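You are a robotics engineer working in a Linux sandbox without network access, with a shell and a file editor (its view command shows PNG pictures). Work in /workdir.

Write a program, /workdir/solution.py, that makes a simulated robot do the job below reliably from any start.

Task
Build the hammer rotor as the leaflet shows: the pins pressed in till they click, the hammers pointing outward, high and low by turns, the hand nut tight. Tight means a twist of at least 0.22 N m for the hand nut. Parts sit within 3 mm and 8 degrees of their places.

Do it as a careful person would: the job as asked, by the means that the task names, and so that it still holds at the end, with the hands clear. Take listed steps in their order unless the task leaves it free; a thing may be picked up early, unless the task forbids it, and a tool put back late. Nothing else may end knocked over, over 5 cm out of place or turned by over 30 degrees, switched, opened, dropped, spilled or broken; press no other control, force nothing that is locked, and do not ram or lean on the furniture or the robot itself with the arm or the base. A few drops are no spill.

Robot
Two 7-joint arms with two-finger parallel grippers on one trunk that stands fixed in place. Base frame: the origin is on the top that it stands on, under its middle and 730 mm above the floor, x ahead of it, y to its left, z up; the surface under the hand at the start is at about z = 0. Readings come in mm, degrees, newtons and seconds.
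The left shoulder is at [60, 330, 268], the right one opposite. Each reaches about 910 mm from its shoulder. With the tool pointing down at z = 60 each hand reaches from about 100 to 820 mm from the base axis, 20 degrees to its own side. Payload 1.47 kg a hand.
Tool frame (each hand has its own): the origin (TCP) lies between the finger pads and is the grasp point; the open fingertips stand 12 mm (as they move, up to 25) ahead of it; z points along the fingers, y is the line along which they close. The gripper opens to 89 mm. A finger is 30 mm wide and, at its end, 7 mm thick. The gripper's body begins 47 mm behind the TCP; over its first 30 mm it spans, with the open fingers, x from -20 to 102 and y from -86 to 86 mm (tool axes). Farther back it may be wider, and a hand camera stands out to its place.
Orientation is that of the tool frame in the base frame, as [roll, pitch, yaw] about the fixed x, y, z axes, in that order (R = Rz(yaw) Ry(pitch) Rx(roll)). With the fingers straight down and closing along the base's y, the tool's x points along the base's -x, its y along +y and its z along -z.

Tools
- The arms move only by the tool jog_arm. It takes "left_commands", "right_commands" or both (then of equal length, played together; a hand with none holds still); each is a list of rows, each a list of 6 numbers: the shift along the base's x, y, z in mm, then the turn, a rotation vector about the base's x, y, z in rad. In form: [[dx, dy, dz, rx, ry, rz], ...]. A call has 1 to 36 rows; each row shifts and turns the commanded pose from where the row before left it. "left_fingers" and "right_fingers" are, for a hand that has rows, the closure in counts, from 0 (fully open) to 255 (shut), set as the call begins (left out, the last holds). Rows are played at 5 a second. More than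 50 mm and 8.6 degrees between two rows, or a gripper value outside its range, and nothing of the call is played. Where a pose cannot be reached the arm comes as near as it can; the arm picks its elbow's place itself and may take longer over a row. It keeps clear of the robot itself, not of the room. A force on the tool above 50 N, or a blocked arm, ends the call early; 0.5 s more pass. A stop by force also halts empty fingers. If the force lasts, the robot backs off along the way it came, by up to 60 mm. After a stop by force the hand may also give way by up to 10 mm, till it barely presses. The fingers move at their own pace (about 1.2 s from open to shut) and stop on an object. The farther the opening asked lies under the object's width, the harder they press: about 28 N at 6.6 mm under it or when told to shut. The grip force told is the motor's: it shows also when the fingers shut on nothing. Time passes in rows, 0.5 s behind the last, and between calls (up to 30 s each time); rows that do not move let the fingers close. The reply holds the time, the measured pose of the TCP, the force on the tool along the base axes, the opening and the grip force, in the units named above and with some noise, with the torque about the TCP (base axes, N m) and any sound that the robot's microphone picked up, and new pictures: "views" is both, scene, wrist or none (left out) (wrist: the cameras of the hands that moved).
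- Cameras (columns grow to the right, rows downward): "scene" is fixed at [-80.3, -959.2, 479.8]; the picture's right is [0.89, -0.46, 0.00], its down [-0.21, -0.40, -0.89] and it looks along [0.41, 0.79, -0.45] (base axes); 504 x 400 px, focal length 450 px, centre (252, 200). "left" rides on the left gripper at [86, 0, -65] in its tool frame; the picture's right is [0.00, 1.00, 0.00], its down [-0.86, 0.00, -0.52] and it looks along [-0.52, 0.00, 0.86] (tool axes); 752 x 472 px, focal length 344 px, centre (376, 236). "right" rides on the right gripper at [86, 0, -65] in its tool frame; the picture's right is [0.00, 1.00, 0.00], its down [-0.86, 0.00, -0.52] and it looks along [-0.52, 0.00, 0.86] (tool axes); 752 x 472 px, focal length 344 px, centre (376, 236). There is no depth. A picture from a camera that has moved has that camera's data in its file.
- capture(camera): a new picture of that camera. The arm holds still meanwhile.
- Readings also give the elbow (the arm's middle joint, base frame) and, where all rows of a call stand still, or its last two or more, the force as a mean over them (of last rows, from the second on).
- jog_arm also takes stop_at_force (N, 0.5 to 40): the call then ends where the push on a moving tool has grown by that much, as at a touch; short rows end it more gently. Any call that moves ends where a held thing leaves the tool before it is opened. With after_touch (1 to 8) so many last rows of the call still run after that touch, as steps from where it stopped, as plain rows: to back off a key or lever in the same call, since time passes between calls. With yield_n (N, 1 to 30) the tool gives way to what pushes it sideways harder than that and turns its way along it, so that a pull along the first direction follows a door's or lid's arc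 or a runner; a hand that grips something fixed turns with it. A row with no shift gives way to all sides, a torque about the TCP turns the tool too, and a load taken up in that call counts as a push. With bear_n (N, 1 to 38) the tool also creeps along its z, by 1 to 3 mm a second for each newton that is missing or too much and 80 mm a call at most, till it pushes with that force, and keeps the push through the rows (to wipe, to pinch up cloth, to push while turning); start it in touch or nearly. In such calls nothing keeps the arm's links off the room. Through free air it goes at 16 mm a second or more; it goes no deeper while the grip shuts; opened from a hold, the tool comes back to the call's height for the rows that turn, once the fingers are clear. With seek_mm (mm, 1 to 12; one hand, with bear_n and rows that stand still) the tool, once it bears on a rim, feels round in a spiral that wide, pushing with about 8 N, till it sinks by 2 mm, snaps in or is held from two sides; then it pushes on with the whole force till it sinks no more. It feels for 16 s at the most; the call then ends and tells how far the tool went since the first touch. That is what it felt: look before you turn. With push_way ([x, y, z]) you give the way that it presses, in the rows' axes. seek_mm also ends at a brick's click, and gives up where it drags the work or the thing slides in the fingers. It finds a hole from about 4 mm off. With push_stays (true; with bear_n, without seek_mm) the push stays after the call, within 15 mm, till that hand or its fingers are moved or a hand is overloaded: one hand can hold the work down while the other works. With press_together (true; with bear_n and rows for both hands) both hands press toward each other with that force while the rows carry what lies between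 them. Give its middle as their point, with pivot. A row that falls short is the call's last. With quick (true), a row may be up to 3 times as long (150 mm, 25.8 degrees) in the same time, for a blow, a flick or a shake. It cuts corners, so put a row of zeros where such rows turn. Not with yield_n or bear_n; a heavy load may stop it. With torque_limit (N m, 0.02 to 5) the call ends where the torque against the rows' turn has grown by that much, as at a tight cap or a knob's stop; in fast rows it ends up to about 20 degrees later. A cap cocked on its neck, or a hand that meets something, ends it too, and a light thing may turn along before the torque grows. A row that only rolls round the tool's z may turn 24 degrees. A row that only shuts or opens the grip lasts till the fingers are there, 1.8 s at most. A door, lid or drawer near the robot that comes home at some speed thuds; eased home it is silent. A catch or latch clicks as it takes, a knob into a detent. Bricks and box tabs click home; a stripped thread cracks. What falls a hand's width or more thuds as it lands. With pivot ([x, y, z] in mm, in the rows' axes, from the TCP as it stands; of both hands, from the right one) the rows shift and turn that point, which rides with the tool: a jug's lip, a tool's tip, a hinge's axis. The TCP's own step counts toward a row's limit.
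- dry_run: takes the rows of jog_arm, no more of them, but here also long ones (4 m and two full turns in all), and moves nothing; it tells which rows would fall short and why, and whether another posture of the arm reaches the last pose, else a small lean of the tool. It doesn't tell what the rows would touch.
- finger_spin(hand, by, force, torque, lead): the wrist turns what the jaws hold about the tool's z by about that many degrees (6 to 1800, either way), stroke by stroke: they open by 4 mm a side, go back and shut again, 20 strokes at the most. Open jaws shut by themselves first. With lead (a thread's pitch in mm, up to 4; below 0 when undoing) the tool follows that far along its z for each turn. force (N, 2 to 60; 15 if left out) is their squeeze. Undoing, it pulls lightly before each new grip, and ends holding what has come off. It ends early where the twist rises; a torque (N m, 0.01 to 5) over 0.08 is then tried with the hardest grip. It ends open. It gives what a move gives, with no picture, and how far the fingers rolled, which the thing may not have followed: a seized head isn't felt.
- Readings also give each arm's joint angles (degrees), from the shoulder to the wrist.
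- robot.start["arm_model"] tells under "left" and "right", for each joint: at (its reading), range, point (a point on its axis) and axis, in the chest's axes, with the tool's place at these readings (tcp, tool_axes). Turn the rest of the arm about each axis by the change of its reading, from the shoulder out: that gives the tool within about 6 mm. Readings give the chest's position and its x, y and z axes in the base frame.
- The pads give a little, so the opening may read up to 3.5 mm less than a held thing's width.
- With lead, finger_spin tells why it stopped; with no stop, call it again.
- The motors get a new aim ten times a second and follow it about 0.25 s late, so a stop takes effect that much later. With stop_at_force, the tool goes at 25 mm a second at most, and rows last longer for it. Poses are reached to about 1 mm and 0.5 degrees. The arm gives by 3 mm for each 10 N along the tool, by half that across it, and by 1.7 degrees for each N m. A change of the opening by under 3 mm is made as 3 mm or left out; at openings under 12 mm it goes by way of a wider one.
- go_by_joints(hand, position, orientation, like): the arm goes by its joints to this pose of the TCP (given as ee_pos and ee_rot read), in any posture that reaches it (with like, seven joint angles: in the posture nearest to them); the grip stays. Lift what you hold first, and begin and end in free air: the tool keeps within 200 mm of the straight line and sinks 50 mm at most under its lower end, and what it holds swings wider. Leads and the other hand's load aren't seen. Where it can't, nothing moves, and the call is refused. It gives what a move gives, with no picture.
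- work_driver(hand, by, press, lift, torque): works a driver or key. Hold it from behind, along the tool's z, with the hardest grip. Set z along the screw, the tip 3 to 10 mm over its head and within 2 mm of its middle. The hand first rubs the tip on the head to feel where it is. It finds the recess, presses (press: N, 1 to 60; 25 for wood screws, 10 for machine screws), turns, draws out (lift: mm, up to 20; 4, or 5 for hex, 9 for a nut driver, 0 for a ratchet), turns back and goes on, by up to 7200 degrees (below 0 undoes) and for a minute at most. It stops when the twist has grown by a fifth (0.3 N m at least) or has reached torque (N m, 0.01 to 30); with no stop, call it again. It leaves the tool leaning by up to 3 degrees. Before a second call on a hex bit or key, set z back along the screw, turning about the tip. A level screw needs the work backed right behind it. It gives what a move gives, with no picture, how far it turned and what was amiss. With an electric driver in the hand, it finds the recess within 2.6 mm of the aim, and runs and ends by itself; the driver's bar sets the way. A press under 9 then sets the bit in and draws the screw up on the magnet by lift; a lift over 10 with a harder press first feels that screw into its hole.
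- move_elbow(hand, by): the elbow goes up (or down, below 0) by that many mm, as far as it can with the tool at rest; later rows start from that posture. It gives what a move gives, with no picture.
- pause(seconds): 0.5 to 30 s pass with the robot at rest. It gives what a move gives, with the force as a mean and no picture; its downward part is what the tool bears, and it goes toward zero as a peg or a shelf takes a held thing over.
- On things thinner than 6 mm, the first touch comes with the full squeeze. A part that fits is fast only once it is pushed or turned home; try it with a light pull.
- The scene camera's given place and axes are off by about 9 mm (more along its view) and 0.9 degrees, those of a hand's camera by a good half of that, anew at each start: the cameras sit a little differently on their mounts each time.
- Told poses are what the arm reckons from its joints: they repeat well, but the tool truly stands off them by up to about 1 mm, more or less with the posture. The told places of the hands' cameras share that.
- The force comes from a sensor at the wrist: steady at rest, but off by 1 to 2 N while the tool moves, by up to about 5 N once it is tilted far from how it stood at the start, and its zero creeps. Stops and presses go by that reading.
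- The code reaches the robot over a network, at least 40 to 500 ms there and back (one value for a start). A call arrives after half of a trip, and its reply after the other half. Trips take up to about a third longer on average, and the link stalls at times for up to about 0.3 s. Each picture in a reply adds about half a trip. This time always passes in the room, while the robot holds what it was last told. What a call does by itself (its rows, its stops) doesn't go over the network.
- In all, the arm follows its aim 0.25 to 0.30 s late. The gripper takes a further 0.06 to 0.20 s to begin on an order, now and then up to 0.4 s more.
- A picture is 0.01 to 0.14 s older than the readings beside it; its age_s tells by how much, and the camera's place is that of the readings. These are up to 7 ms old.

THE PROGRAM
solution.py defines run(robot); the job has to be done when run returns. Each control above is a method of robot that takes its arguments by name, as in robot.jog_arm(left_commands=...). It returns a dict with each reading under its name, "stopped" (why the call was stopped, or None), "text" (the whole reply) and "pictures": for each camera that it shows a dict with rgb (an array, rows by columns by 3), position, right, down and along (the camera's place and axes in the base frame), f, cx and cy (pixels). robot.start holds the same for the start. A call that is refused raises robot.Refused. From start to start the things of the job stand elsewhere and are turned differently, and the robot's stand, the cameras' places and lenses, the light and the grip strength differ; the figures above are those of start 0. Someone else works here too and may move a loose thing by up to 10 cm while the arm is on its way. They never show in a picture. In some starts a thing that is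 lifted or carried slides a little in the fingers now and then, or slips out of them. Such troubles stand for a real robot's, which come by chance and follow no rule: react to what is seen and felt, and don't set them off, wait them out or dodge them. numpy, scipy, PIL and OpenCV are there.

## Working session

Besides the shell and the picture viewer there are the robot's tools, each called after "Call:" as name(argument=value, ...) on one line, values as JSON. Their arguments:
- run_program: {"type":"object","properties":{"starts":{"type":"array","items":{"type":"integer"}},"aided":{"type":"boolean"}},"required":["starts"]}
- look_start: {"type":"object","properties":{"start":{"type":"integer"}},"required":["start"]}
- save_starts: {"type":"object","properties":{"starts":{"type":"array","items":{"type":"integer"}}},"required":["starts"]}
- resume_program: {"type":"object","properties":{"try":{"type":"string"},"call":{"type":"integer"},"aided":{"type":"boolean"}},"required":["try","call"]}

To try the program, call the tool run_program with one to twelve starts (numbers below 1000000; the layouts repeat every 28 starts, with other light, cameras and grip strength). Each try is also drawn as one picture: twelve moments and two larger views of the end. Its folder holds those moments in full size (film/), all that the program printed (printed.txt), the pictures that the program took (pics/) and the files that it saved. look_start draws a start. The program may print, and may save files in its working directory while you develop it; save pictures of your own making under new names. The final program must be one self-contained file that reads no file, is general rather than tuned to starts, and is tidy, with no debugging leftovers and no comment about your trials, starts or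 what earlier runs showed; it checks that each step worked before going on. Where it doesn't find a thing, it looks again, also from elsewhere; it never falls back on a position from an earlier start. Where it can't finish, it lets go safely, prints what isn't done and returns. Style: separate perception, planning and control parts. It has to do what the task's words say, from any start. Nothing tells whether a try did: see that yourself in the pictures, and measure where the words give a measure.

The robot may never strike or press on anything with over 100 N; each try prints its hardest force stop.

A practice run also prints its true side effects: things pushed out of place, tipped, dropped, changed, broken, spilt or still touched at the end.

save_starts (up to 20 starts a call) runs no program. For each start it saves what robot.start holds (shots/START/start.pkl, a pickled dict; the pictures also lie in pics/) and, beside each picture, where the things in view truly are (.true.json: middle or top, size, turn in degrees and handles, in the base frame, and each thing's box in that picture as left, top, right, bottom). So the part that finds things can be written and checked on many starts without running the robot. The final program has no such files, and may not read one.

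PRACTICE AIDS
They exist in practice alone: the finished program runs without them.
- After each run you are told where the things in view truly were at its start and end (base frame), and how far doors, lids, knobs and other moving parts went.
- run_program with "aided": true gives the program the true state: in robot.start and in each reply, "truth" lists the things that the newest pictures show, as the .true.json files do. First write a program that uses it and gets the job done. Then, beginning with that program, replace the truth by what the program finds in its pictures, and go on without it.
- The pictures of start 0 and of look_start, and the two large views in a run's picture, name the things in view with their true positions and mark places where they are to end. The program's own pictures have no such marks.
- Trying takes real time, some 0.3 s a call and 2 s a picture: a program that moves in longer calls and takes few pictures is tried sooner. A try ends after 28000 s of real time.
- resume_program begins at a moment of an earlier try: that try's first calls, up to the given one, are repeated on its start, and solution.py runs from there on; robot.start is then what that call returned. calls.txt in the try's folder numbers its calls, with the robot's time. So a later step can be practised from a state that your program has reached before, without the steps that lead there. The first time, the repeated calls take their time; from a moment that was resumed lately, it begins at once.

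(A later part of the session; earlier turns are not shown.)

View /workdir/v/a.png

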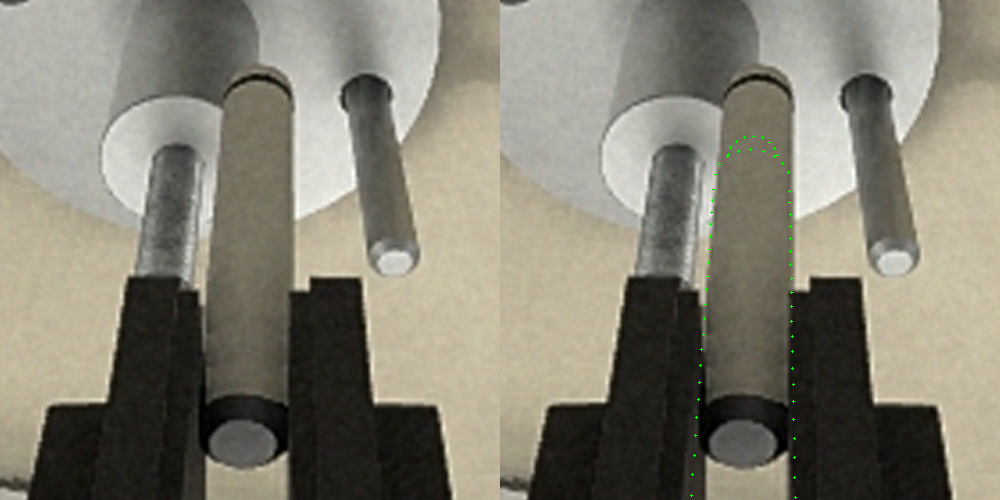

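```bash
cd /workdir; ls; wc -l src/*; cat src/50_job.py
```

```text
base.py
data.py
dbg.py
dev.py
drops.py
e1.py
e2.py
e20.py
e22.py
e3.py
e4.py
e5.py
ed.py
elb.py
entry.py
full.py
full2.py
full3.py
keep
keep.sh
kin.py
lg
lint.py
look.py
lows.py
mk.py
mont.py
p1.py
p2.py
p3.py
p4.py
p5.py
p6.py
pic.py
pics
pinlift.py
pins.py
runs
shots
solution.py
src
src_bak1
src_bak2
src_bak3
src_bak4
src_bak5
src_bak6
start0
t1.py
t10.py
t11.py
t12.py
t13.py
t14.py
t15.py
t16.py
t17.py
t18.py
t19.py
t2.py
t20.py
t21.py
t22.py
t23.py
t24.py
t25.py
t3.py
t30.py
t31.py
t32.py
t33.py
t34.py
t35.py
t36.py
t37.py
t38.py
t4.py
t5.py
t6.py
t7.py
t8.py
t9.py
tab.py
v
    16 src/00_head.py
   299 src/10_geometry.py
    84 src/15_shapes.py
   253 src/20_perception.py
   511 src/25_find.py
   628 src/30_planning.py
   299 src/40_control.py
   406 src/50_job.py
  2496 total
# ======================================================================================
# The job: looking round, and building the rotor step by step
# ======================================================================================

TABLE = ((0, -800), (960, 800))
ATTEMPTS = 8


class Lookout:
    """Keeps the world up to date by taking the hand cameras to where they see it."""

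    def __init__(self, crew):
        self.crew, self.world = crew, crew.world

    def survey(self, second_look=False):
        return [view for hand in sorted(self.crew.hands, key=lambda hand: hand.parked)
                for view in self.crew.look_from(hand, survey_poses(hand.kinematics, second_look))]

    def look_round(self, hand, point, distance=300, count=3, skew=0):
        return self.crew.look_from(hand, plan_views(self.world, hand.kinematics, point, distance, count, skew=skew))

    def calibrate(self, hand):
        """Finds the true mount of a hand camera from views of the bare hub."""
        rotor = self.world.rotor
        for _ in range(3):
            point = rotor.pose.p + 40 * UP
            views = self.look_round(hand, point, 350, 2, 25) + self.look_round(hand, point, 225, 3, -25)
            if len(views) >= 3 and (pose := calibrate(views, rotor.pose)):
                rotor.pose = pose
                return
            rotor.pose = find_hub(views[-2:]) or rotor.pose
        raise Mishap(f"the {hand.side} camera does not see the hub well")

    def get_bearings(self):
        world = self.world
        for hand in self.crew.hands:
            self.crew.unwind(hand)
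        views = self.survey()
        if not (hub := find_hub(views) or find_hub(self.survey(second_look=True))):
            raise Mishap("the rotor hub is not to be seen")
        world.rotor = Thing(world.rotor_shape(), hub)
        world.fixtures = world.body + find_fixtures(Survey(views, *TABLE))
        for hand in sorted(self.crew.hands, key=lambda hand: hand.parked):
            self.calibrate(hand)
        self.take_stock(views if length(world.rotor.pose.p - hub.p) < 30 else self.survey())

    def take_stock(self, views):
        """Finds everything in the views, and looks again from elsewhere if something is missing."""
        self.read_table(views)
        if any(map(self.world.missing, PART_COUNTS)):
            self.read_table(views + self.survey(second_look=True))

    def read_table(self, views):
        world = self.world
        survey = Survey(views, *TABLE)
        world.table = survey.table
        world.fixtures = max(world.body + find_fixtures(survey), world.fixtures, key=len)
        if (fit := find_rotor(survey, world.rotor)).quality > SEEN:
            world.rotor.pose = fit.pose
        known, world.parts = world.parts, []
        wanted = {shape: world.missing(shape) for shape in PART_COUNTS}
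        world.parts = find_parts(survey, world.things(), wanted, known, world.doubts)

    def rotor_is_there(self, views, blockers=()):
        """Corrects the rotor's pose from the views; False if they do not show it about there."""
        fit = track(views, self.world.rotor, blockers)
        if fit.quality > SEEN and fit.points > 100:
            self.world.rotor.pose = fit.pose
            return True
        return False

    def look_for_rotor(self, hand):
        """Finds the rotor, and how its hammers point, from several sides; returns those views."""
        rotor = self.world.rotor
        views = self.look_round(hand, rotor.pose.p + 40 * UP, 310)
        corners = rotor.pose.p[:2] - 200, rotor.pose.p[:2] + 200
        if not views or (fit := find_rotor(Survey(views, *corners), rotor)).quality < SEEN:
            raise Mishap("the rotor is not where it was")
        rotor.pose = fit.pose
        for seat in [seat for seat in self.world.mounted if seat.shape is HAMMER]:
            self.is_seated(views, seat)
        return views

    def is_seated(self, views, seat, least=SEEN):
        """Whether the views show a part on that seat; if so, it counts as part of the rotor from now on."""
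        fit = find_seated(views, Thing(seat.shape, seat.pose), self.world.rotor_without(seat))
        place = swung(seat.pose, wrap(fit.pose.yaw - seat.pose.yaw), 4) if seat.shape is HAMMER else seat.pose
        off = fit.pose.p - place.p
        if fit.quality < least or length(off[:2]) > 3 or not -3 < off[2] < 3.5 + NUT_TRAVEL * (seat.shape is NUT):
            return False
        self.world.mount(seat, {HAMMER: fit.pose, NUT: seat.pose.raised(off[2])}.get(seat.shape, seat.pose))
        return True

    def check_seat(self, hand, seat):
        """Makes sure, from where the hand is or else from all round, that a part sits on its seat."""
        views = [hand.look()]
        if not (self.rotor_is_there(views, [Thing(seat.shape, self.world.rotor.pose @ seat.pose)])
                and self.is_seated(views, seat) and seat not in self.world.askew()):
            if not self.is_seated(self.look_for_rotor(hand), seat):
                raise Mishap("it is not to be seen on its seat")


class Job:
    def __init__(self, robot):
        self.crew = Crew(robot)
        self.hands, self.world = self.crew.hands, self.crew.world
        self.lookout = Lookout(self.crew)
        self.seats = [seat for step in leaflet_steps() for seat in step]
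        self.clicked = set()
        self.tight = False

    def take(self, hand, part, grasp):
        """Picks up a part from over it; False if it has moved, so that the grasp must be planned anew."""
        fit = track([hand.look()], part, self.world.things([part]))
        tool = fit.pose @ part.pose.inverse() @ grasp.tool
        try:
            if fit.quality < SEEN:
                raise Mishap(f"the {part.shape.name} is not where it was")
            part.pose = fit.pose
            if length(tool.p - grasp.tool.p) > 3.5:
                return False
            reach_in(hand, tool)
            if part.shape is WASHER and self.world.floor_gap(Thing(hand_shape(grasp.width), tool)) < 3:
                hand.feel_to(tool.raised(-7), 3, 6)
            close_on(hand, grasp.width)
        except Mishap:
            self.world.doubts.append(part.pose.p)
            self.world.failed_grasps.append((hand, grasp.tool))
            hand.move(grasp.hover)
            raise
        self.world.parts.remove(part)
        place = hand.pose.into((tool @ grasp.inhand).p) * [1, 0, 1]
        hand.load, hand.load_width = Thing(part.shape, Pose(place, grasp.inhand.R)), grasp.width
        if not hand.move(hand.aim.raised(LIFT), 8) or not hand.load:
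            raise Mishap(f"the {part.shape.name} did not come up in the fingers")
        return True

    def set_down(self, hand):
        """Puts the load on a free spot, upright if the grasp allows it."""
        load = hand.load
        for tool in itertools.islice(plan_set_down(self.world, hand.kinematics, load, hand.load_width, hand.aim), 12):
            if self.crew.go(hand, tool.raised(LIFT), onward=[tool]):
                if load.shape is PIN and (tool @ load.pose).tilt < 45:
                    lower_onto(hand, tool, SOCKETS.top - BOARD_TOP, 6)
                else:
                    hand.feel_to(tool.raised(-4), 4, 12)
                release(hand, 40)
                pose = squared(side_up(load.shape, tool @ load.pose))
                pose = pose.raised(support_heights(pose.p, self.world.fixtures) - lowest(load.shape, pose))
                self.world.parts.append(Thing(load.shape, pose))
                return
        raise Mishap(f"there is no room to set the {load.shape.name} down")

    def push_free(self, part):
        """Pushes a part that cannot be taken as it lies with the shut fingertips; False if no hand can."""
        for hand, start, end in itertools.islice(plan_push(self.world, self.hands, part), 8):
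            if self.crew.go(hand, drawn_back(start), 0, [start, end]):
                if not hand.feel_to(start, 5):
                    hand.feel_to(end, 5, 12)
                hand.move(drawn_back(hand.aim))
                return True
        return False

    def swing_aside(self, part):
        """Swings a hammer away from a part that lies under or beside it; False if there is none to swing."""
        for seat in [seat for seat in self.world.mounted if seat.shape is HAMMER and seat not in self.world.askew(30)]:
            hammer = Thing(HAMMER, self.world.rotor.pose @ self.world.mounted[seat])
            away = -np.sign(hammer.pose.into(part.pose.p)[1])
            if gap(part, [hammer], 35) < 35 and any(self.swing_hammer(seat, away * angle) for angle in (75, 50)):
                return True
        return False

    def go_to_part(self, seat, parts):
        """Takes a hand over the handiest of the parts for a seat, or else over a part that is in the way of one.

        Returns the hand, the part, the grasp, and whether that grasp takes the part straight to the seat; or None.
        """
        world = self.world
        in_the_way = sorted((other for other in world.parts if other not in parts and gap(other, parts, 40) < 40),
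                            key=lambda other: gap(other, parts, 40))
        for suits, part in [(True, part) for part in parts] + [(False, part) for part in parts + in_the_way]:
            plans = plan_fetch(world, self.hands, part, seat) if suits else plan_restage(world, self.hands, part)
            for hand, grasp in plans:
                if self.crew.go(hand, grasp.hover, grasp.opening, grasp.in_and_out):
                    return hand, part, grasp, suits
                world.failed_grasps.append((hand, grasp.tool))
        world.failed_grasps.clear()
        return None

    def fetch(self, seat):
        """Returns a hand that holds a part for the seat; a part that lies badly is first set down better."""
        world = self.world
        for _ in range(7):
            parts = sorted(world.loose(seat.shape),
                           key=lambda part: part.pose.tilt + length(part.pose.p - world.rotor.pose.p) / 100)
            if plan := self.go_to_part(seat, parts):
                hand, part, grasp, suits = plan
                if self.take(hand, part, grasp):
                    if suits:
                        return hand
                    self.set_down(hand)
            elif not any(map(self.swing_aside, parts)):
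                if any(map(self.push_free, parts)):
                    raise Mishap(f"a {seat.shape.name} had to be pushed into the open")
                world.doubts += [part.pose.p for part in parts]
                raise Mishap(f"no {seat.shape.name} {'can be reached' if parts else 'is to be seen'}")
        raise Mishap(f"no {seat.shape.name} could be taken the right way up")

    def line_up(self, hand, seat):
        """Brings the load over its seat, as the camera sees both; returns the tool pose that seats it."""
        world = self.world
        for _ in range(4):
            load = hand.load
            spin = load and choose_spin(world, hand.kinematics, seat, load.pose, hand.angles[6])
            planned = spin is not None and tool_at_seat(world, seat, spin, load.pose)
            if not planned or not self.crew.go(hand, over_seat(planned, seat), onward=[planned]):
                raise Mishap("the hand cannot bring it to its seat")
            view = hand.look()
            fit = find_load(view, load, [world.rotor])
            if not hand.load or fit.quality < SEEN:
                raise Mishap("it does not lie in the fingers as it did")
            load.pose = fit.pose
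            if not self.lookout.rotor_is_there([view], hand.held()):
                self.lookout.look_for_rotor(hand)
            elif length(((tool := tool_at_seat(world, seat, spin, load.pose)).p - planned.p)[:2]) < 3:
                return tool
        raise Mishap("the part and its seat do not stay in line")

    def put_on(self, hand, seat):
        """Lowers the load onto its seat and lets go of it there."""
        rest, enough = {NUT: (NUT_TRAVEL, 1.6), PIN: (4, 4)}.get(seat.shape, (0, 6))
        for _ in range(3):
            tool = self.line_up(hand, seat)
            hand.heard_click = False
            if lower_onto(hand, tool.raised(rest), entry_height(seat) - rest, enough) or not hand.load:
                break
            hand.feel_to(hand.aim.at_height(over_seat(tool, seat).p[2]), 12, 25)
        else:
            raise Mishap("it does not go onto its seat")
        if hand.load and seat.shape is PIN:
            self.press_pin(hand, seat, (9, 12, 15))
        if hand.load and seat.shape is NUT:
            self.start_thread(hand)
        release(hand, max(140 - hand.pose.p[2], 35))

    def press_pin(self, hand, seat, forces):
        """Presses on the pin that the hand holds or touches, until it clicks."""
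        centre = hand.held()[0].pose.p if hand.load else hand.aim.p
        ends = [free_turn(self.world, hand.kinematics, hand.aim.raised(3), hand.opening, centre, most)
                for most in (20, -20)]
        twist_in(hand, centre, ends, forces)
        if hand.heard_click:
            self.clicked.add(seat)

    def start_thread(self, hand):
        """Turns the held nut about the shaft as far as the wrist allows, so that its thread catches."""
        centre = self.world.rotor.pose.p
        end = free_turn(self.world, hand.kinematics, hand.aim, hand.opening, centre, -200)
        hand.play([turned(hand.aim, centre, angle).raised(NUT_PITCH * angle / 360)
                   for angle in np.linspace(0, end, int(-end / 8) + 2)], torque_limit=0.15)

    def fill(self, seat):
        if seat not in self.world.mounted:
            self.point_hammers()
            hand = self.fetch(seat)
            self.put_on(hand, seat)
            self.lookout.check_seat(hand, seat)
        if seat.shape is PIN and seat not in self.clicked:
            self.press_home(seat)

    def press_home(self, seat):
        """Presses with the shut fingertips on a pin that stands in its hole but has not clicked."""
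        top = self.world.rotor.pose.out(seat.pose.p + PIN.top * UP)
        for hand, turned_by in itertools.product(self.crew.nearest_first(top), (0, 60, -60, 120, -120)):
            tool = Pose(top + fingertip(0) * UP, about_z(hand.kinematics.bearing(top) + 180 + turned_by) @ FINGERS_DOWN)
            has_room = gap(Thing(hand_shape(0), tool), self.world.fixtures) > 15
            if has_room and self.crew.go(hand, tool.raised(50), 0, [tool]):
                before, hand.heard_click = self.world.rotor.pose, False
                if not self.lookout.rotor_is_there([hand.look()]):
                    raise Mishap("the rotor is not where it was")
                tool = self.world.rotor.pose @ before.inverse() @ tool
                if hand.feel_to(tool.raised(-5), 6) and hand.above(tool) > -2:
                    self.press_pin(hand, seat, (18, 28, 36))
                hand.move(tool.raised(50))
                break
        if seat not in self.clicked:
            raise Mishap("it does not click home")

    def point_hammers(self):
        """Swings each hammer that has turned on its pin outward again."""
        for _ in range(8):
            if not any(map(self.swing_hammer, self.world.askew())):
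                break

    def swing_hammer(self, seat, goal=0.0):
        """Guides a hammer between the fingers to an angle off outward, and looks; False if no hand gets there."""
        width = GRIPS[HAMMER][0]
        for hand in self.crew.nearest_first(self.world.rotor.pose.p):
            arc = plan_swing(self.world, hand.kinematics, seat, goal)
            if arc and self.crew.go(hand, arc[0].at_height(150), width + 14, [arc[0], arc[-1]]):
                if not hand.feel_to(arc[0], 5, 25):
                    hand.set_opening(width + 2)
                    hand.play(arc[1:], stop_at_force=8)
                    hand.set_opening(width + 14)
                hand.move(hand.aim.at_height(150))
                self.lookout.look_for_rotor(hand)
                return True
        return False

    def tighten(self, seat):
        """Screws the nut down until it withstands the twist, and looks whether it lies on the washer."""
        world = self.world
        for hand in self.crew.nearest_first(world.rotor.pose.p):
            tool, stroke = plan_stroke(world, hand.kinematics, world.rotor.pose @ world.mounted[seat])
            onward = [screwed(tool, angle) for angle in np.linspace(0, stroke, 4)]
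            if stroke >= 70 and self.crew.go(hand, tool.raised(35), GRIPS[NUT][0] + 14, onward):
                break
        else:
            raise Mishap("no hand can turn it")
        before = world.rotor.pose
        if not self.lookout.rotor_is_there([hand.look()]):
            raise Mishap("the rotor is not where it was")
        tool = tool.shifted(world.rotor.pose.p - before.p)
        reach_in(hand, tool)
        twist = screw_down(hand, stroke, world.mounted[seat].p[2] - seat.pose.p[2] + 3)
        hand.move(hand.aim.raised(35))
        world.mount(seat, seat.pose)
        views = self.lookout.look_for_rotor(hand)
        if not self.lookout.is_seated(views, seat) or world.mounted[seat].p[2] > seat.pose.p[2] + 2.5:
            raise Mishap("it does not lie on the washer")
        if twist < TIGHT:
            raise Mishap(f"it withstood only {twist:.2f} N m")
        self.tight = True
        print(f"The hand nut withstood {twist:.2f} N m.")

    def finish(self, seat):
        if not self.tight:
            self.tighten(seat)
        else:
            self.lookout.look_for_rotor(self.crew.nearest_first(self.world.rotor.pose.p)[0])
        self.point_hammers()
        if self.world.askew(7.5):
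            raise Mishap("a hammer does not point outward")

    def recover(self, seat):
        """Frees the hands and looks at everything afresh, closely where the trouble was."""
        hand = min(self.hands, key=lambda hand: hand.parked)
        place = (hand.pose @ upright(0, 0, fingertip(hand.opening))).at_height(20).p
        back_off(hand)
        if hand.load:
            self.set_down(hand)
        views = self.lookout.look_round(hand, place)
        if (seat not in self.world.mounted and length((place - self.world.rotor.pose.out(seat.pose.p))[:2]) < 30
                and self.lookout.rotor_is_there(views) and self.lookout.is_seated(views, seat, CLEARLY_SEEN)):
            return
        with suppress(Mishap):
            views += self.lookout.look_for_rotor(hand)
        self.lookout.take_stock(views + self.lookout.survey())

    def persist(self, label, step, seat=None):
        """Does a step, and after a mishap tries it again; the work at a seat from a fresh look at things."""
        for attempt in range(ATTEMPTS):
            try:
                if attempt and seat:
                    self.recover(seat)
                return step(seat) if seat else step()
            except Mishap as mishap:
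                print(f"{label}: {mishap}")
        raise Mishap(f"Gave up at: {label}")

    def build(self):
        self.persist("first look", self.lookout.get_bearings)
        for seat in self.seats:
            self.persist(seat.label, self.fill, seat)
        self.persist("tightening the hand nut", self.finish, self.seats[-1])

    def clear_hands(self):
        """Lets go of anything held where it cannot fall, and takes the arms out of the way."""
        for hand in self.hands:
            with suppress(Mishap):
                back_off(hand)
                if hand.load:
                    self.set_down(hand)
            with suppress(Mishap):
                if hand.load:
                    hand.feel_to(hand.aim.at_height(0), 4, 25)
                    release(hand, 40)
                self.crew.park(hand)

    def undone(self):
        return ([f"{seat.label} is not on the rotor" for seat in self.seats if seat not in self.world.mounted]
                + [f"{seat.label} has not clicked" for seat in self.world.mounted
                   if seat.shape is PIN and seat not in self.clicked]
                + [f"{seat.label} does not point outward" for seat in self.world.askew(7.5)]
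                + ["the hand nut is not tight"] * (not self.tight))


def run(robot):
    job = Job(robot)
    try:
        job.build()
        print("The rotor is built.")
    except Mishap as mishap:
        print(mishap, *job.undone(), sep="\nNot done: ")
    finally:
        job.clear_hands()
```

```bash
cd /workdir; cat src/40_control.py; cat src/15_shapes.py
```

```text
# ======================================================================================
# Control: moving the hands, and the skills that work by touch
# ======================================================================================

TIGHT = 0.22


class Mishap(Exception):
    """A step did not go as meant; it may be tried again."""


class Hand:
    """One arm with its gripper and camera. aim is the commanded pose, pose the measured one."""

    def __init__(self, robot, side):
        self.robot, self.side = robot, side
        chest = Pose(np.array(robot.start["chest position"]), np.array(robot.start["chest axes"]).T)
        self.kinematics = Kinematics(robot.start["arm_model"][side], chest)
        self.mount = Mount()
        self.load, self.load_width = None, 0.0
        self.parked = self.heard_click = False
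        self.read(robot.start)
        self.aim = self.pose

    def read(self, reply):
        self.pose = Pose(np.array(reply[f"{self.side}_ee_pos"], float),
                         Rotation.from_euler("xyz", reply[f"{self.side}_ee_rot"], degrees=True).as_matrix())
        self.angles = np.array(reply[f"{self.side}_joint angles"])
        self.elbow = np.array(reply[f"{self.side}_elbow"])
        self.upward_force, self.twist = reply[f"{self.side}_force"][2], reply[f"{self.side}_torque"][2]
        self.opening = reply[f"{self.side}_grip_width"]
        self.grips = self.opening > 2 and reply[f"{self.side}_finger_force"] > 5
        self.stopped = reply["stopped"]
        self.heard_click |= any(sound in reply["text"].partition("heard:")[2] for sound in ("snap", "click"))
        if self.opening < 2:
            self.load = None

    def ask(self, control, **arguments):
        try:
            return getattr(self.robot, control)(**arguments)
        except self.robot.Refused as refusal:
            raise Mishap(f"the robot refused a move: {refusal}") from refusal

    def jog(self, rows, opening=None, **options):
        if opening is not None:
            options[f"{self.side}_fingers"] = round(255 * (1 - min(max(opening / WIDEST, 0), 1)))
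        reply = self.ask("jog_arm", **{f"{self.side}_commands": rows}, **options)
        self.read(reply)
        return reply

    def rows(self, poses):
        return [twist_between(a, b).tolist() for a, b in zip([self.aim] + poses, poses)]

    def play(self, poses, opening=None, strained=False, **options):
        """Moves through the poses, one a row; returns whether it got to their end without a stop.

        A strained hand holds on to something that bends the arm, so that its reading tells nothing of its aim.
        """
        self.parked = False
        for first in range(0, len(poses), 36):
            batch = poses[first:first + 36]
            way = unit(batch[-1].p - self.aim.p)
            self.jog(self.rows(batch), opening, **options)
            self.aim = batch[-1]
            if self.stopped:
                on_line = self.aim.shifted(way * (way @ (self.pose.p - self.aim.p)))
                self.aim = self.pose if "the measured one" in self.stopped else on_line
            if "bear_n" in options:
                self.aim = self.pose if self.stopped else self.aim.at_height(self.pose.p[2])
            elif not strained and abs(self.upward_force) < 8:
                self.follow_reading(0.0 if self.stopped else 0.4)
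            if self.stopped:
                return False
        return True

    def follow_reading(self, trust):
        """Draws the reckoned aim toward the measured pose, wholly where the arm fell short of it."""
        miss = twist_between(self.aim, self.pose)
        short = length(miss[:3]) > 3 or length(miss[3:]) > 0.03
        self.aim = self.aim.twisted(miss * (1.0 if short else trust))

    def can_play(self, poses, onward=()):
        """Asks the robot whether the arm can follow the poses, and go on to the onward ones."""
        sparse = poses[::-(len(poses) // (35 - len(onward)) + 1)][::-1] + list(onward)
        return "fall short" not in self.ask("dry_run", **{f"{self.side}_commands": self.rows(sparse)})["text"]

    def move(self, goal, step=25.0, **options):
        return self.play(line(self.aim, goal, step), **options)

    def feel_to(self, goal, force, speed=20.0):
        """Moves until the push has grown by that force; returns whether it touched something."""
        return not self.move(goal, max(speed / 5, length(goal.p - self.aim.p) / 35), stop_at_force=force)

    def above(self, tool):
        return self.pose.p[2] - tool.p[2]

    def set_opening(self, opening):
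        self.jog([[0.0] * 6], opening)

    def look(self):
        reply = self.jog([[0.0] * 6], views="wrist")
        return View(reply["pictures"][self.side], self.mount, self.pose, self.opening)

    def held(self):
        """The load in the base frame, as a list of one thing or none."""
        return [Thing(self.load.shape, self.pose @ self.load.pose)] if self.load else []

    def elbow_drift(self):
        """How far the elbow has drifted to a side and so lies lower than the plans assume."""
        return self.kinematics.elbow(self.pose)[2] - self.elbow[2]

    def raise_elbow(self):
        if (drift := self.elbow_drift()) > 70:
            with suppress(Mishap):
                self.read(self.ask("move_elbow", hand=self.side, by=float(drift - 10)))

    def go_by_joints(self, goal):
        """Goes to a pose in free air, and into the posture that the plans assume."""
        self.read(self.ask("go_by_joints", hand=self.side, position=goal.p.tolist(),
                           orientation=Rotation.from_matrix(goal.R).as_euler("xyz", degrees=True).tolist(),
                           like=self.kinematics.solve(goal)[0].tolist()))
        self.aim = goal
        self.follow_reading(0.3)


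class Crew:
    """Both hands. One works at a time, on planned routes, while the other rests out of its way."""

    def __init__(self, robot):
        self.hands = [Hand(robot, side) for side in ("right", "left")]
        self.world = World([hand.kinematics.shoulder for hand in self.hands])

    def nearest_first(self, point):
        return sorted(self.hands, key=lambda hand: hand.kinematics.radius(point) + 80 * hand.parked)

    def unwind(self, hand):
        """Lifts the hand over everything and brings its arm into the resting posture."""
        rest = rest_pose(hand.kinematics)
        hand.move(hand.aim.at_height(rest.p[2]))
        with suppress(Mishap):
            hand.go_by_joints(rest)
            hand.parked = True

    def playable_route(self, hand, goal, opening, onward):
        shape = hand_shape(hand.opening if opening is None else opening, hand.load)
        ways = routes(self.world, hand.kinematics, hand.aim, goal, shape)
        return next((poses for poses in ways if hand.can_play(poses, onward)), None)

    def travel(self, hand, goal, opening=None, onward=()):
        """Takes the hand to the goal; False if there is no way there, or on to the onward poses."""
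        hand.raise_elbow()
        if hand.elbow_drift() > 130 and not hand.load:
            self.unwind(hand)
        poses = self.playable_route(hand, goal, opening, onward)
        if poses is None and not hand.parked and not hand.load:
            self.unwind(hand)
            poses = self.playable_route(hand, goal, opening, onward)
        if poses and (not hand.play(poses, opening) or length(hand.pose.p - goal.p) > 5):
            raise Mishap(f"the {hand.side} arm did not arrive: {hand.stopped or 'it fell short'}")
        return bool(poses)

    def park(self, hand):
        if not hand.parked and not self.travel(hand, rest_pose(hand.kinematics)):
            raise Mishap(f"the {hand.side} arm has no way to its resting place")
        hand.parked = True

    def go(self, hand, goal, opening=None, onward=()):
        """Like travel, once the other arm is out of the way."""
        for other in self.hands:
            if other is not hand:
                self.park(other)
        return self.travel(hand, goal, opening, onward)

    def look_from(self, hand, poses):
        """A view from each of the poses that the arm can get to."""
        return [hand.look() for pose in poses if self.go(hand, pose, None if hand.load else 0)]


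def reach_in(hand, tool):
    """Feels its way to a tool pose with the fingers open."""
    if hand.feel_to(tool, 6):
        if length(hand.pose.p - tool.p) > 2.5:
            raise Mishap("the fingers met something on their way in")
        hand.move(hand.aim.raised(FLOOR_ROOM))


def close_on(hand, width):
    """Closes the fingers on a thing of that width."""
    opening = hand.opening
    hand.set_opening(0)
    if not width - 3.5 < (found := hand.opening) < width + 2:
        hand.set_opening(opening)
        raise Mishap(f"the fingers closed to {found:.0f} mm instead of {width:.0f} mm")


def release(hand, back):
    """Opens the fingers a little and draws them back along the tool by so far."""
    hand.load = None
    hand.set_opening(max(hand.opening, hand.load_width) + 10)
    hand.move(drawn_back(hand.aim, back), 15)


def back_off(hand):
    """Lets go of anything but a load, and lifts the hand clear of the work."""
    if hand.grips and not hand.load:
        hand.set_opening(hand.opening + 10)
    if hand.pose.p[2] < (height := overhead(hand_shape(hand.opening, hand.load), hand.pose)):
        hand.feel_to(hand.aim.at_height(height), 15, 25)


def peck(hand, tool, entry):
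    """Tries the places round a tool pose, one by one, until the load passes the entry so far above it."""
    for shift in circle(2.5, 6)[0]:
        hand.move(hand.aim.at_height(tool.p[2] + entry + 4))
        hand.move(tool.shifted(shift).raised(entry + 4))
        hand.feel_to(tool.shifted(shift).raised(-6), 5, 10)
        if not hand.load or hand.above(tool) < entry - 3:
            return


def lower_onto(hand, tool, entry, enough):
    """Lowers the load past an entry so far above the tool pose; returns whether it rests near enough to that."""
    if hand.feel_to(tool.raised(entry + 5), 6, 25) and hand.above(tool) > entry + 8:
        return False
    may_pivot = tool.tilt > 30
    for force in (5,) if may_pivot else (7, 10):
        if hand.load and hand.above(tool) > min(enough, 2.5):
            hand.feel_to(tool.raised(-6), force, 12)
    if hand.load and hand.above(tool) > max(enough, entry - 4):
        if may_pivot:
            peck(hand, tool, entry)
        else:
            hand.play([hand.aim] * 2, bear_n=8, seek_mm=4, push_way=[0, 0, -1])
        if hand.load and enough < hand.above(tool) < entry:
            hand.feel_to(hand.aim.at_height(tool.p[2] - 6), 9, 12)
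    return hand.above(tool) < enough and bool(hand.stopped or hand.above(tool) > -4.5)


def twist_in(hand, centre, ends, forces):
    """Bears on a pin with each force until it clicks; turning it to and fro keeps it from jamming."""
    turns = [0, 0, *ends, 0]
    angles = [0, 0] + [angle for a, b in zip(turns, turns[1:])
                       for angle in np.linspace(a, b, int(abs(b - a) / 5) + 2)[1:]]
    for force in forces:
        if not hand.heard_click:
            hand.play([turned(hand.aim, centre, angle) for angle in angles], bear_n=force, push_way=[0, 0, -1])


def screwed(tool, angle):
    """The tool pose after a clockwise turn that follows the nut's thread."""
    return tool @ upright(0, 0, NUT_PITCH * angle / 360, angle)


def turn_tight(hand, tool, idle_force, idle_twist):
    """Turns a nut that resists in small steps, bearing on it to keep the hub still; returns the twist withstood."""
    twists, withstood, depth = [], 0.0, 0.0
    for angle in range(3, 49, 3):
        missing = 3 + angle / 8 - (hand.upward_force - idle_force)
        depth = min(depth + np.clip(missing / 4, -0.5, 1.0), 5.0)
        poses = [tool @ upright(0, 0, depth, step) for step in (angle - 1.5, angle, angle, angle)]
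        if not hand.play(poses, strained=True):
            break
        twists.append(hand.twist - idle_twist)
        if len(twists) >= 3:
            withstood = max(withstood, np.median(twists[-3:]))
            if withstood > 1.4 * TIGHT or (len(twists) > 4 and withstood < 0.35 * TIGHT):
                break
    return withstood


def screw_down(hand, stroke, travel):
    """Runs the nut between the open fingers down by up to so far, stroke by stroke; returns the twist withstood."""
    def rolls(tool, first, last):
        return [screwed(tool, angle) for angle in np.linspace(first, last, math.ceil(abs(last - first) / 22) + 1)]

    tool = hand.aim
    end, resists, twists = tool.p[2] - travel, False, [0.0]
    while True:
        idle = hand.upward_force, hand.twist
        close_on(hand, GRIPS[NUT][0])
        if resists:
            twist = turn_tight(hand, tool, *idle)
            angle, resists = wrap(tool.yaw - hand.aim.yaw), twist > 0.5 * TIGHT
            twists += [twist] * int(resists)
        else:
            angle, wrist = stroke, hand.angles[6]
            if not hand.play(rolls(tool, 0, stroke), strained=True, torque_limit=0.5 * TIGHT):
                rolled = abs(hand.angles[6] - wrist)
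                angle = rolled + wrap(tool.yaw - hand.pose.yaw - rolled)
            resists = bool(hand.stopped) or hand.twist - idle[1] > 0.5 * TIGHT
        hand.set_opening(GRIPS[NUT][0] + 10)
        tool = tool.raised(-NUT_PITCH * max(angle, 20) / 360)
        if max(twists) > 1.3 * TIGHT or len(twists) > 3 or tool.p[2] < end:
            return max(twists)
        if not hand.play([pose.at_height(tool.p[2]) for pose in rolls(tool, angle, 0)], strained=True):
            raise Mishap(f"the hand was stopped at the nut: {hand.stopped}")


def mouths(radius, half_height, x=0.0):
    return [Ring(radius, side * half_height, side, x) for side in (1, -1)]


PIN_CIRCLE = 42.0
FLANGE_TOP = 18.0
BOSS_TOP = 67.0
SHAFT_TOP = 106.6
BOARD_TOP = 8.0
RAIL_TOP = 15.0
HAMMER_HOLE = 18.0
SNAP_RING = -29.3
HOLES = [PIN_CIRCLE * level(90 * k) for k in range(4)]
SOCKET_PLACES = [(84.0, y) for y in (-84.0, -28.0, 28.0, 84.0)]

# The hub and the boards have their origin on the table, the loose parts in their middle.
HUB = Shape("rotor hub",
            [Cylinder(55, 0, FLANGE_TOP, rims=(False, True)), Cylinder(15, FLANGE_TOP, BOSS_TOP),
             Cylinder(5, BOSS_TOP, SHAFT_TOP, rims=(False, False))],
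            [Ring(6.0, FLANGE_TOP, 1, x, y) for x, y, _ in HOLES] + [Ring(3.8, SHAFT_TOP)])
FLANGE = Shape("flange", HUB.solids[:1])
SPINDLE = Shape("spindle", HUB.solids[1:])
PIN = Shape("pin", [Cylinder(4.9, SNAP_RING, 32.8), Cylinder(3.3, -35, 35)])
LONG = Shape("long spacer", [Cylinder(9.75, -14.6, 14.6), Cylinder(9, -15, 15, rims=None)], mouths(5.4, 14.6))
SHORT = Shape("short spacer", [Cylinder(9.75, -4.6, 4.6), Cylinder(9, -5, 5, rims=None)], mouths(5.4, 4.6))
HAMMER = Shape("hammer", [Block((-29, -11, -4), (29, 11, 4))],
               mouths(5.8, 4, HAMMER_HOLE) + mouths(5.8, 4, -HAMMER_HOLE))
DISC = Shape("rotor disc", [Cylinder(17.7, -2, 12), Cylinder(55, -12, -2)],
             [Ring(5.5, 12)] + [Ring(6.7, -2, 1, x, y) for x, y, _ in HOLES])
WASHER = Shape("washer", [Cylinder(16.8, -2, 2)], mouths(5.6, 2))
NUT = Shape("hand nut", [Cylinder(19.9, -3, 8), Cylinder(9.3, -8, -3)], mouths(5.1, 8))
PART_COUNTS = {DISC: 1, HAMMER: 4, WASHER: 1, NUT: 1, PIN: 4, SHORT: 4, LONG: 4}

BOARD = Shape("board", [Block((-149.6, -119.5, 0), (149.6, 119.5, BOARD_TOP))])
SOCKETS = Shape("sockets", [Cylinder(10.5, BOARD_TOP, 23.8, x, y) for x, y in SOCKET_PLACES],
                [Ring(6.1, 23.8, 1, x, y) for x, y in SOCKET_PLACES])
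RAILS = Shape("rails", [Block((x - 3, -108, BOARD_TOP), (x + 3, 108, RAIL_TOP)) for x in (-107.5, -72.5)])
PEDESTAL = Shape("pedestal", [Cylinder(12, BOARD_TOP, RAIL_TOP, 20, -70)])

# The leaflet's x runs up its face from the middle of its foot; the stand lies behind that face.
LEAFLET_WIDTH, LEAFLET_SLOPE = 414.0, 61.0
SHEET = Shape("sheet", [Block((0, -LEAFLET_WIDTH / 2, -1), (308, LEAFLET_WIDTH / 2, 0))])
LEAFLET = Shape("leaflet", [Block((0, -LEAFLET_WIDTH / 2, -180), (310, LEAFLET_WIDTH / 2, 0))])

ARM_FOOT = Shape("arm foot", [Cylinder(65, 0, 16), Cylinder(50, 16, 170), Cylinder(72, 170, 330)])
TRUNK = Shape("trunk", [Cylinder(58, 0, 130), Cylinder(35, 130, 600, x=-20)])
HAND_CAMERA = np.array([86.0, 0.0, -65.0])
PAD_HALF_WIDTH = 15.5
WIDEST = 89.0


def swung(hammer, angle, sag=0.0):
    """Pose of a hammer once it has swung about its pin, and sagged over the rim of its spacer."""
    return (hammer @ upright(-HAMMER_HOLE, 0, 0, angle) @ Pose(np.array([8.0, 0, -4]), about_y(sag))
            @ upright(HAMMER_HOLE - 8, 0, 4))


def fingertip(opening):
    """How far the fingertips stand ahead of the TCP at that opening."""
    return float(np.interp(opening, [0, 8, 19, 33, 47, 68, 89], [24.6, 25.0, 25.2, 24.7, 23.3, 19.4, 12.6]))


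def finger_shape(opening, margin=0.0):
    tip, inner = fingertip(opening), opening / 2
    solids = []
    for side in (1, -1):
        for half_width, thickness, back, front in ((PAD_HALF_WIDTH, 7, tip - 60, tip), (11, 15, tip - 75, tip - 8)):
            y0, y1 = sorted((side * inner, side * (inner + thickness)))
            solids.append(Block(np.array([-half_width, y0, back]) - margin, np.array([half_width, y1, front]) + margin))
    return Shape("fingers", solids)


@cache
def gripper_shape(opening):
    """Fingers, knuckles, body, camera and its bracket, in the tool frame."""
    knuckle, root, inner = 54 + 0.4 * opening, fingertip(opening) - 40, opening / 2
    spans = ((inner, inner + 22, root - 14, root), (min(inner, 10), knuckle, -90, root - 14))
    links = [Block((-16, min(side * near, side * far), back), (16, max(side * near, side * far), front))
             for near, far, back, front in spans for side in (1, -1)]
    return Shape("gripper", finger_shape(opening).solids + links + [
        Block((-29, -56, -80), (29, 56, -47)), Block((-39, -56, -200), (39, 56, -80)),
        Block((68, -17, -95), (110, 17, -52)), Block((29, -7, -130), (85, 7, -80))])
```

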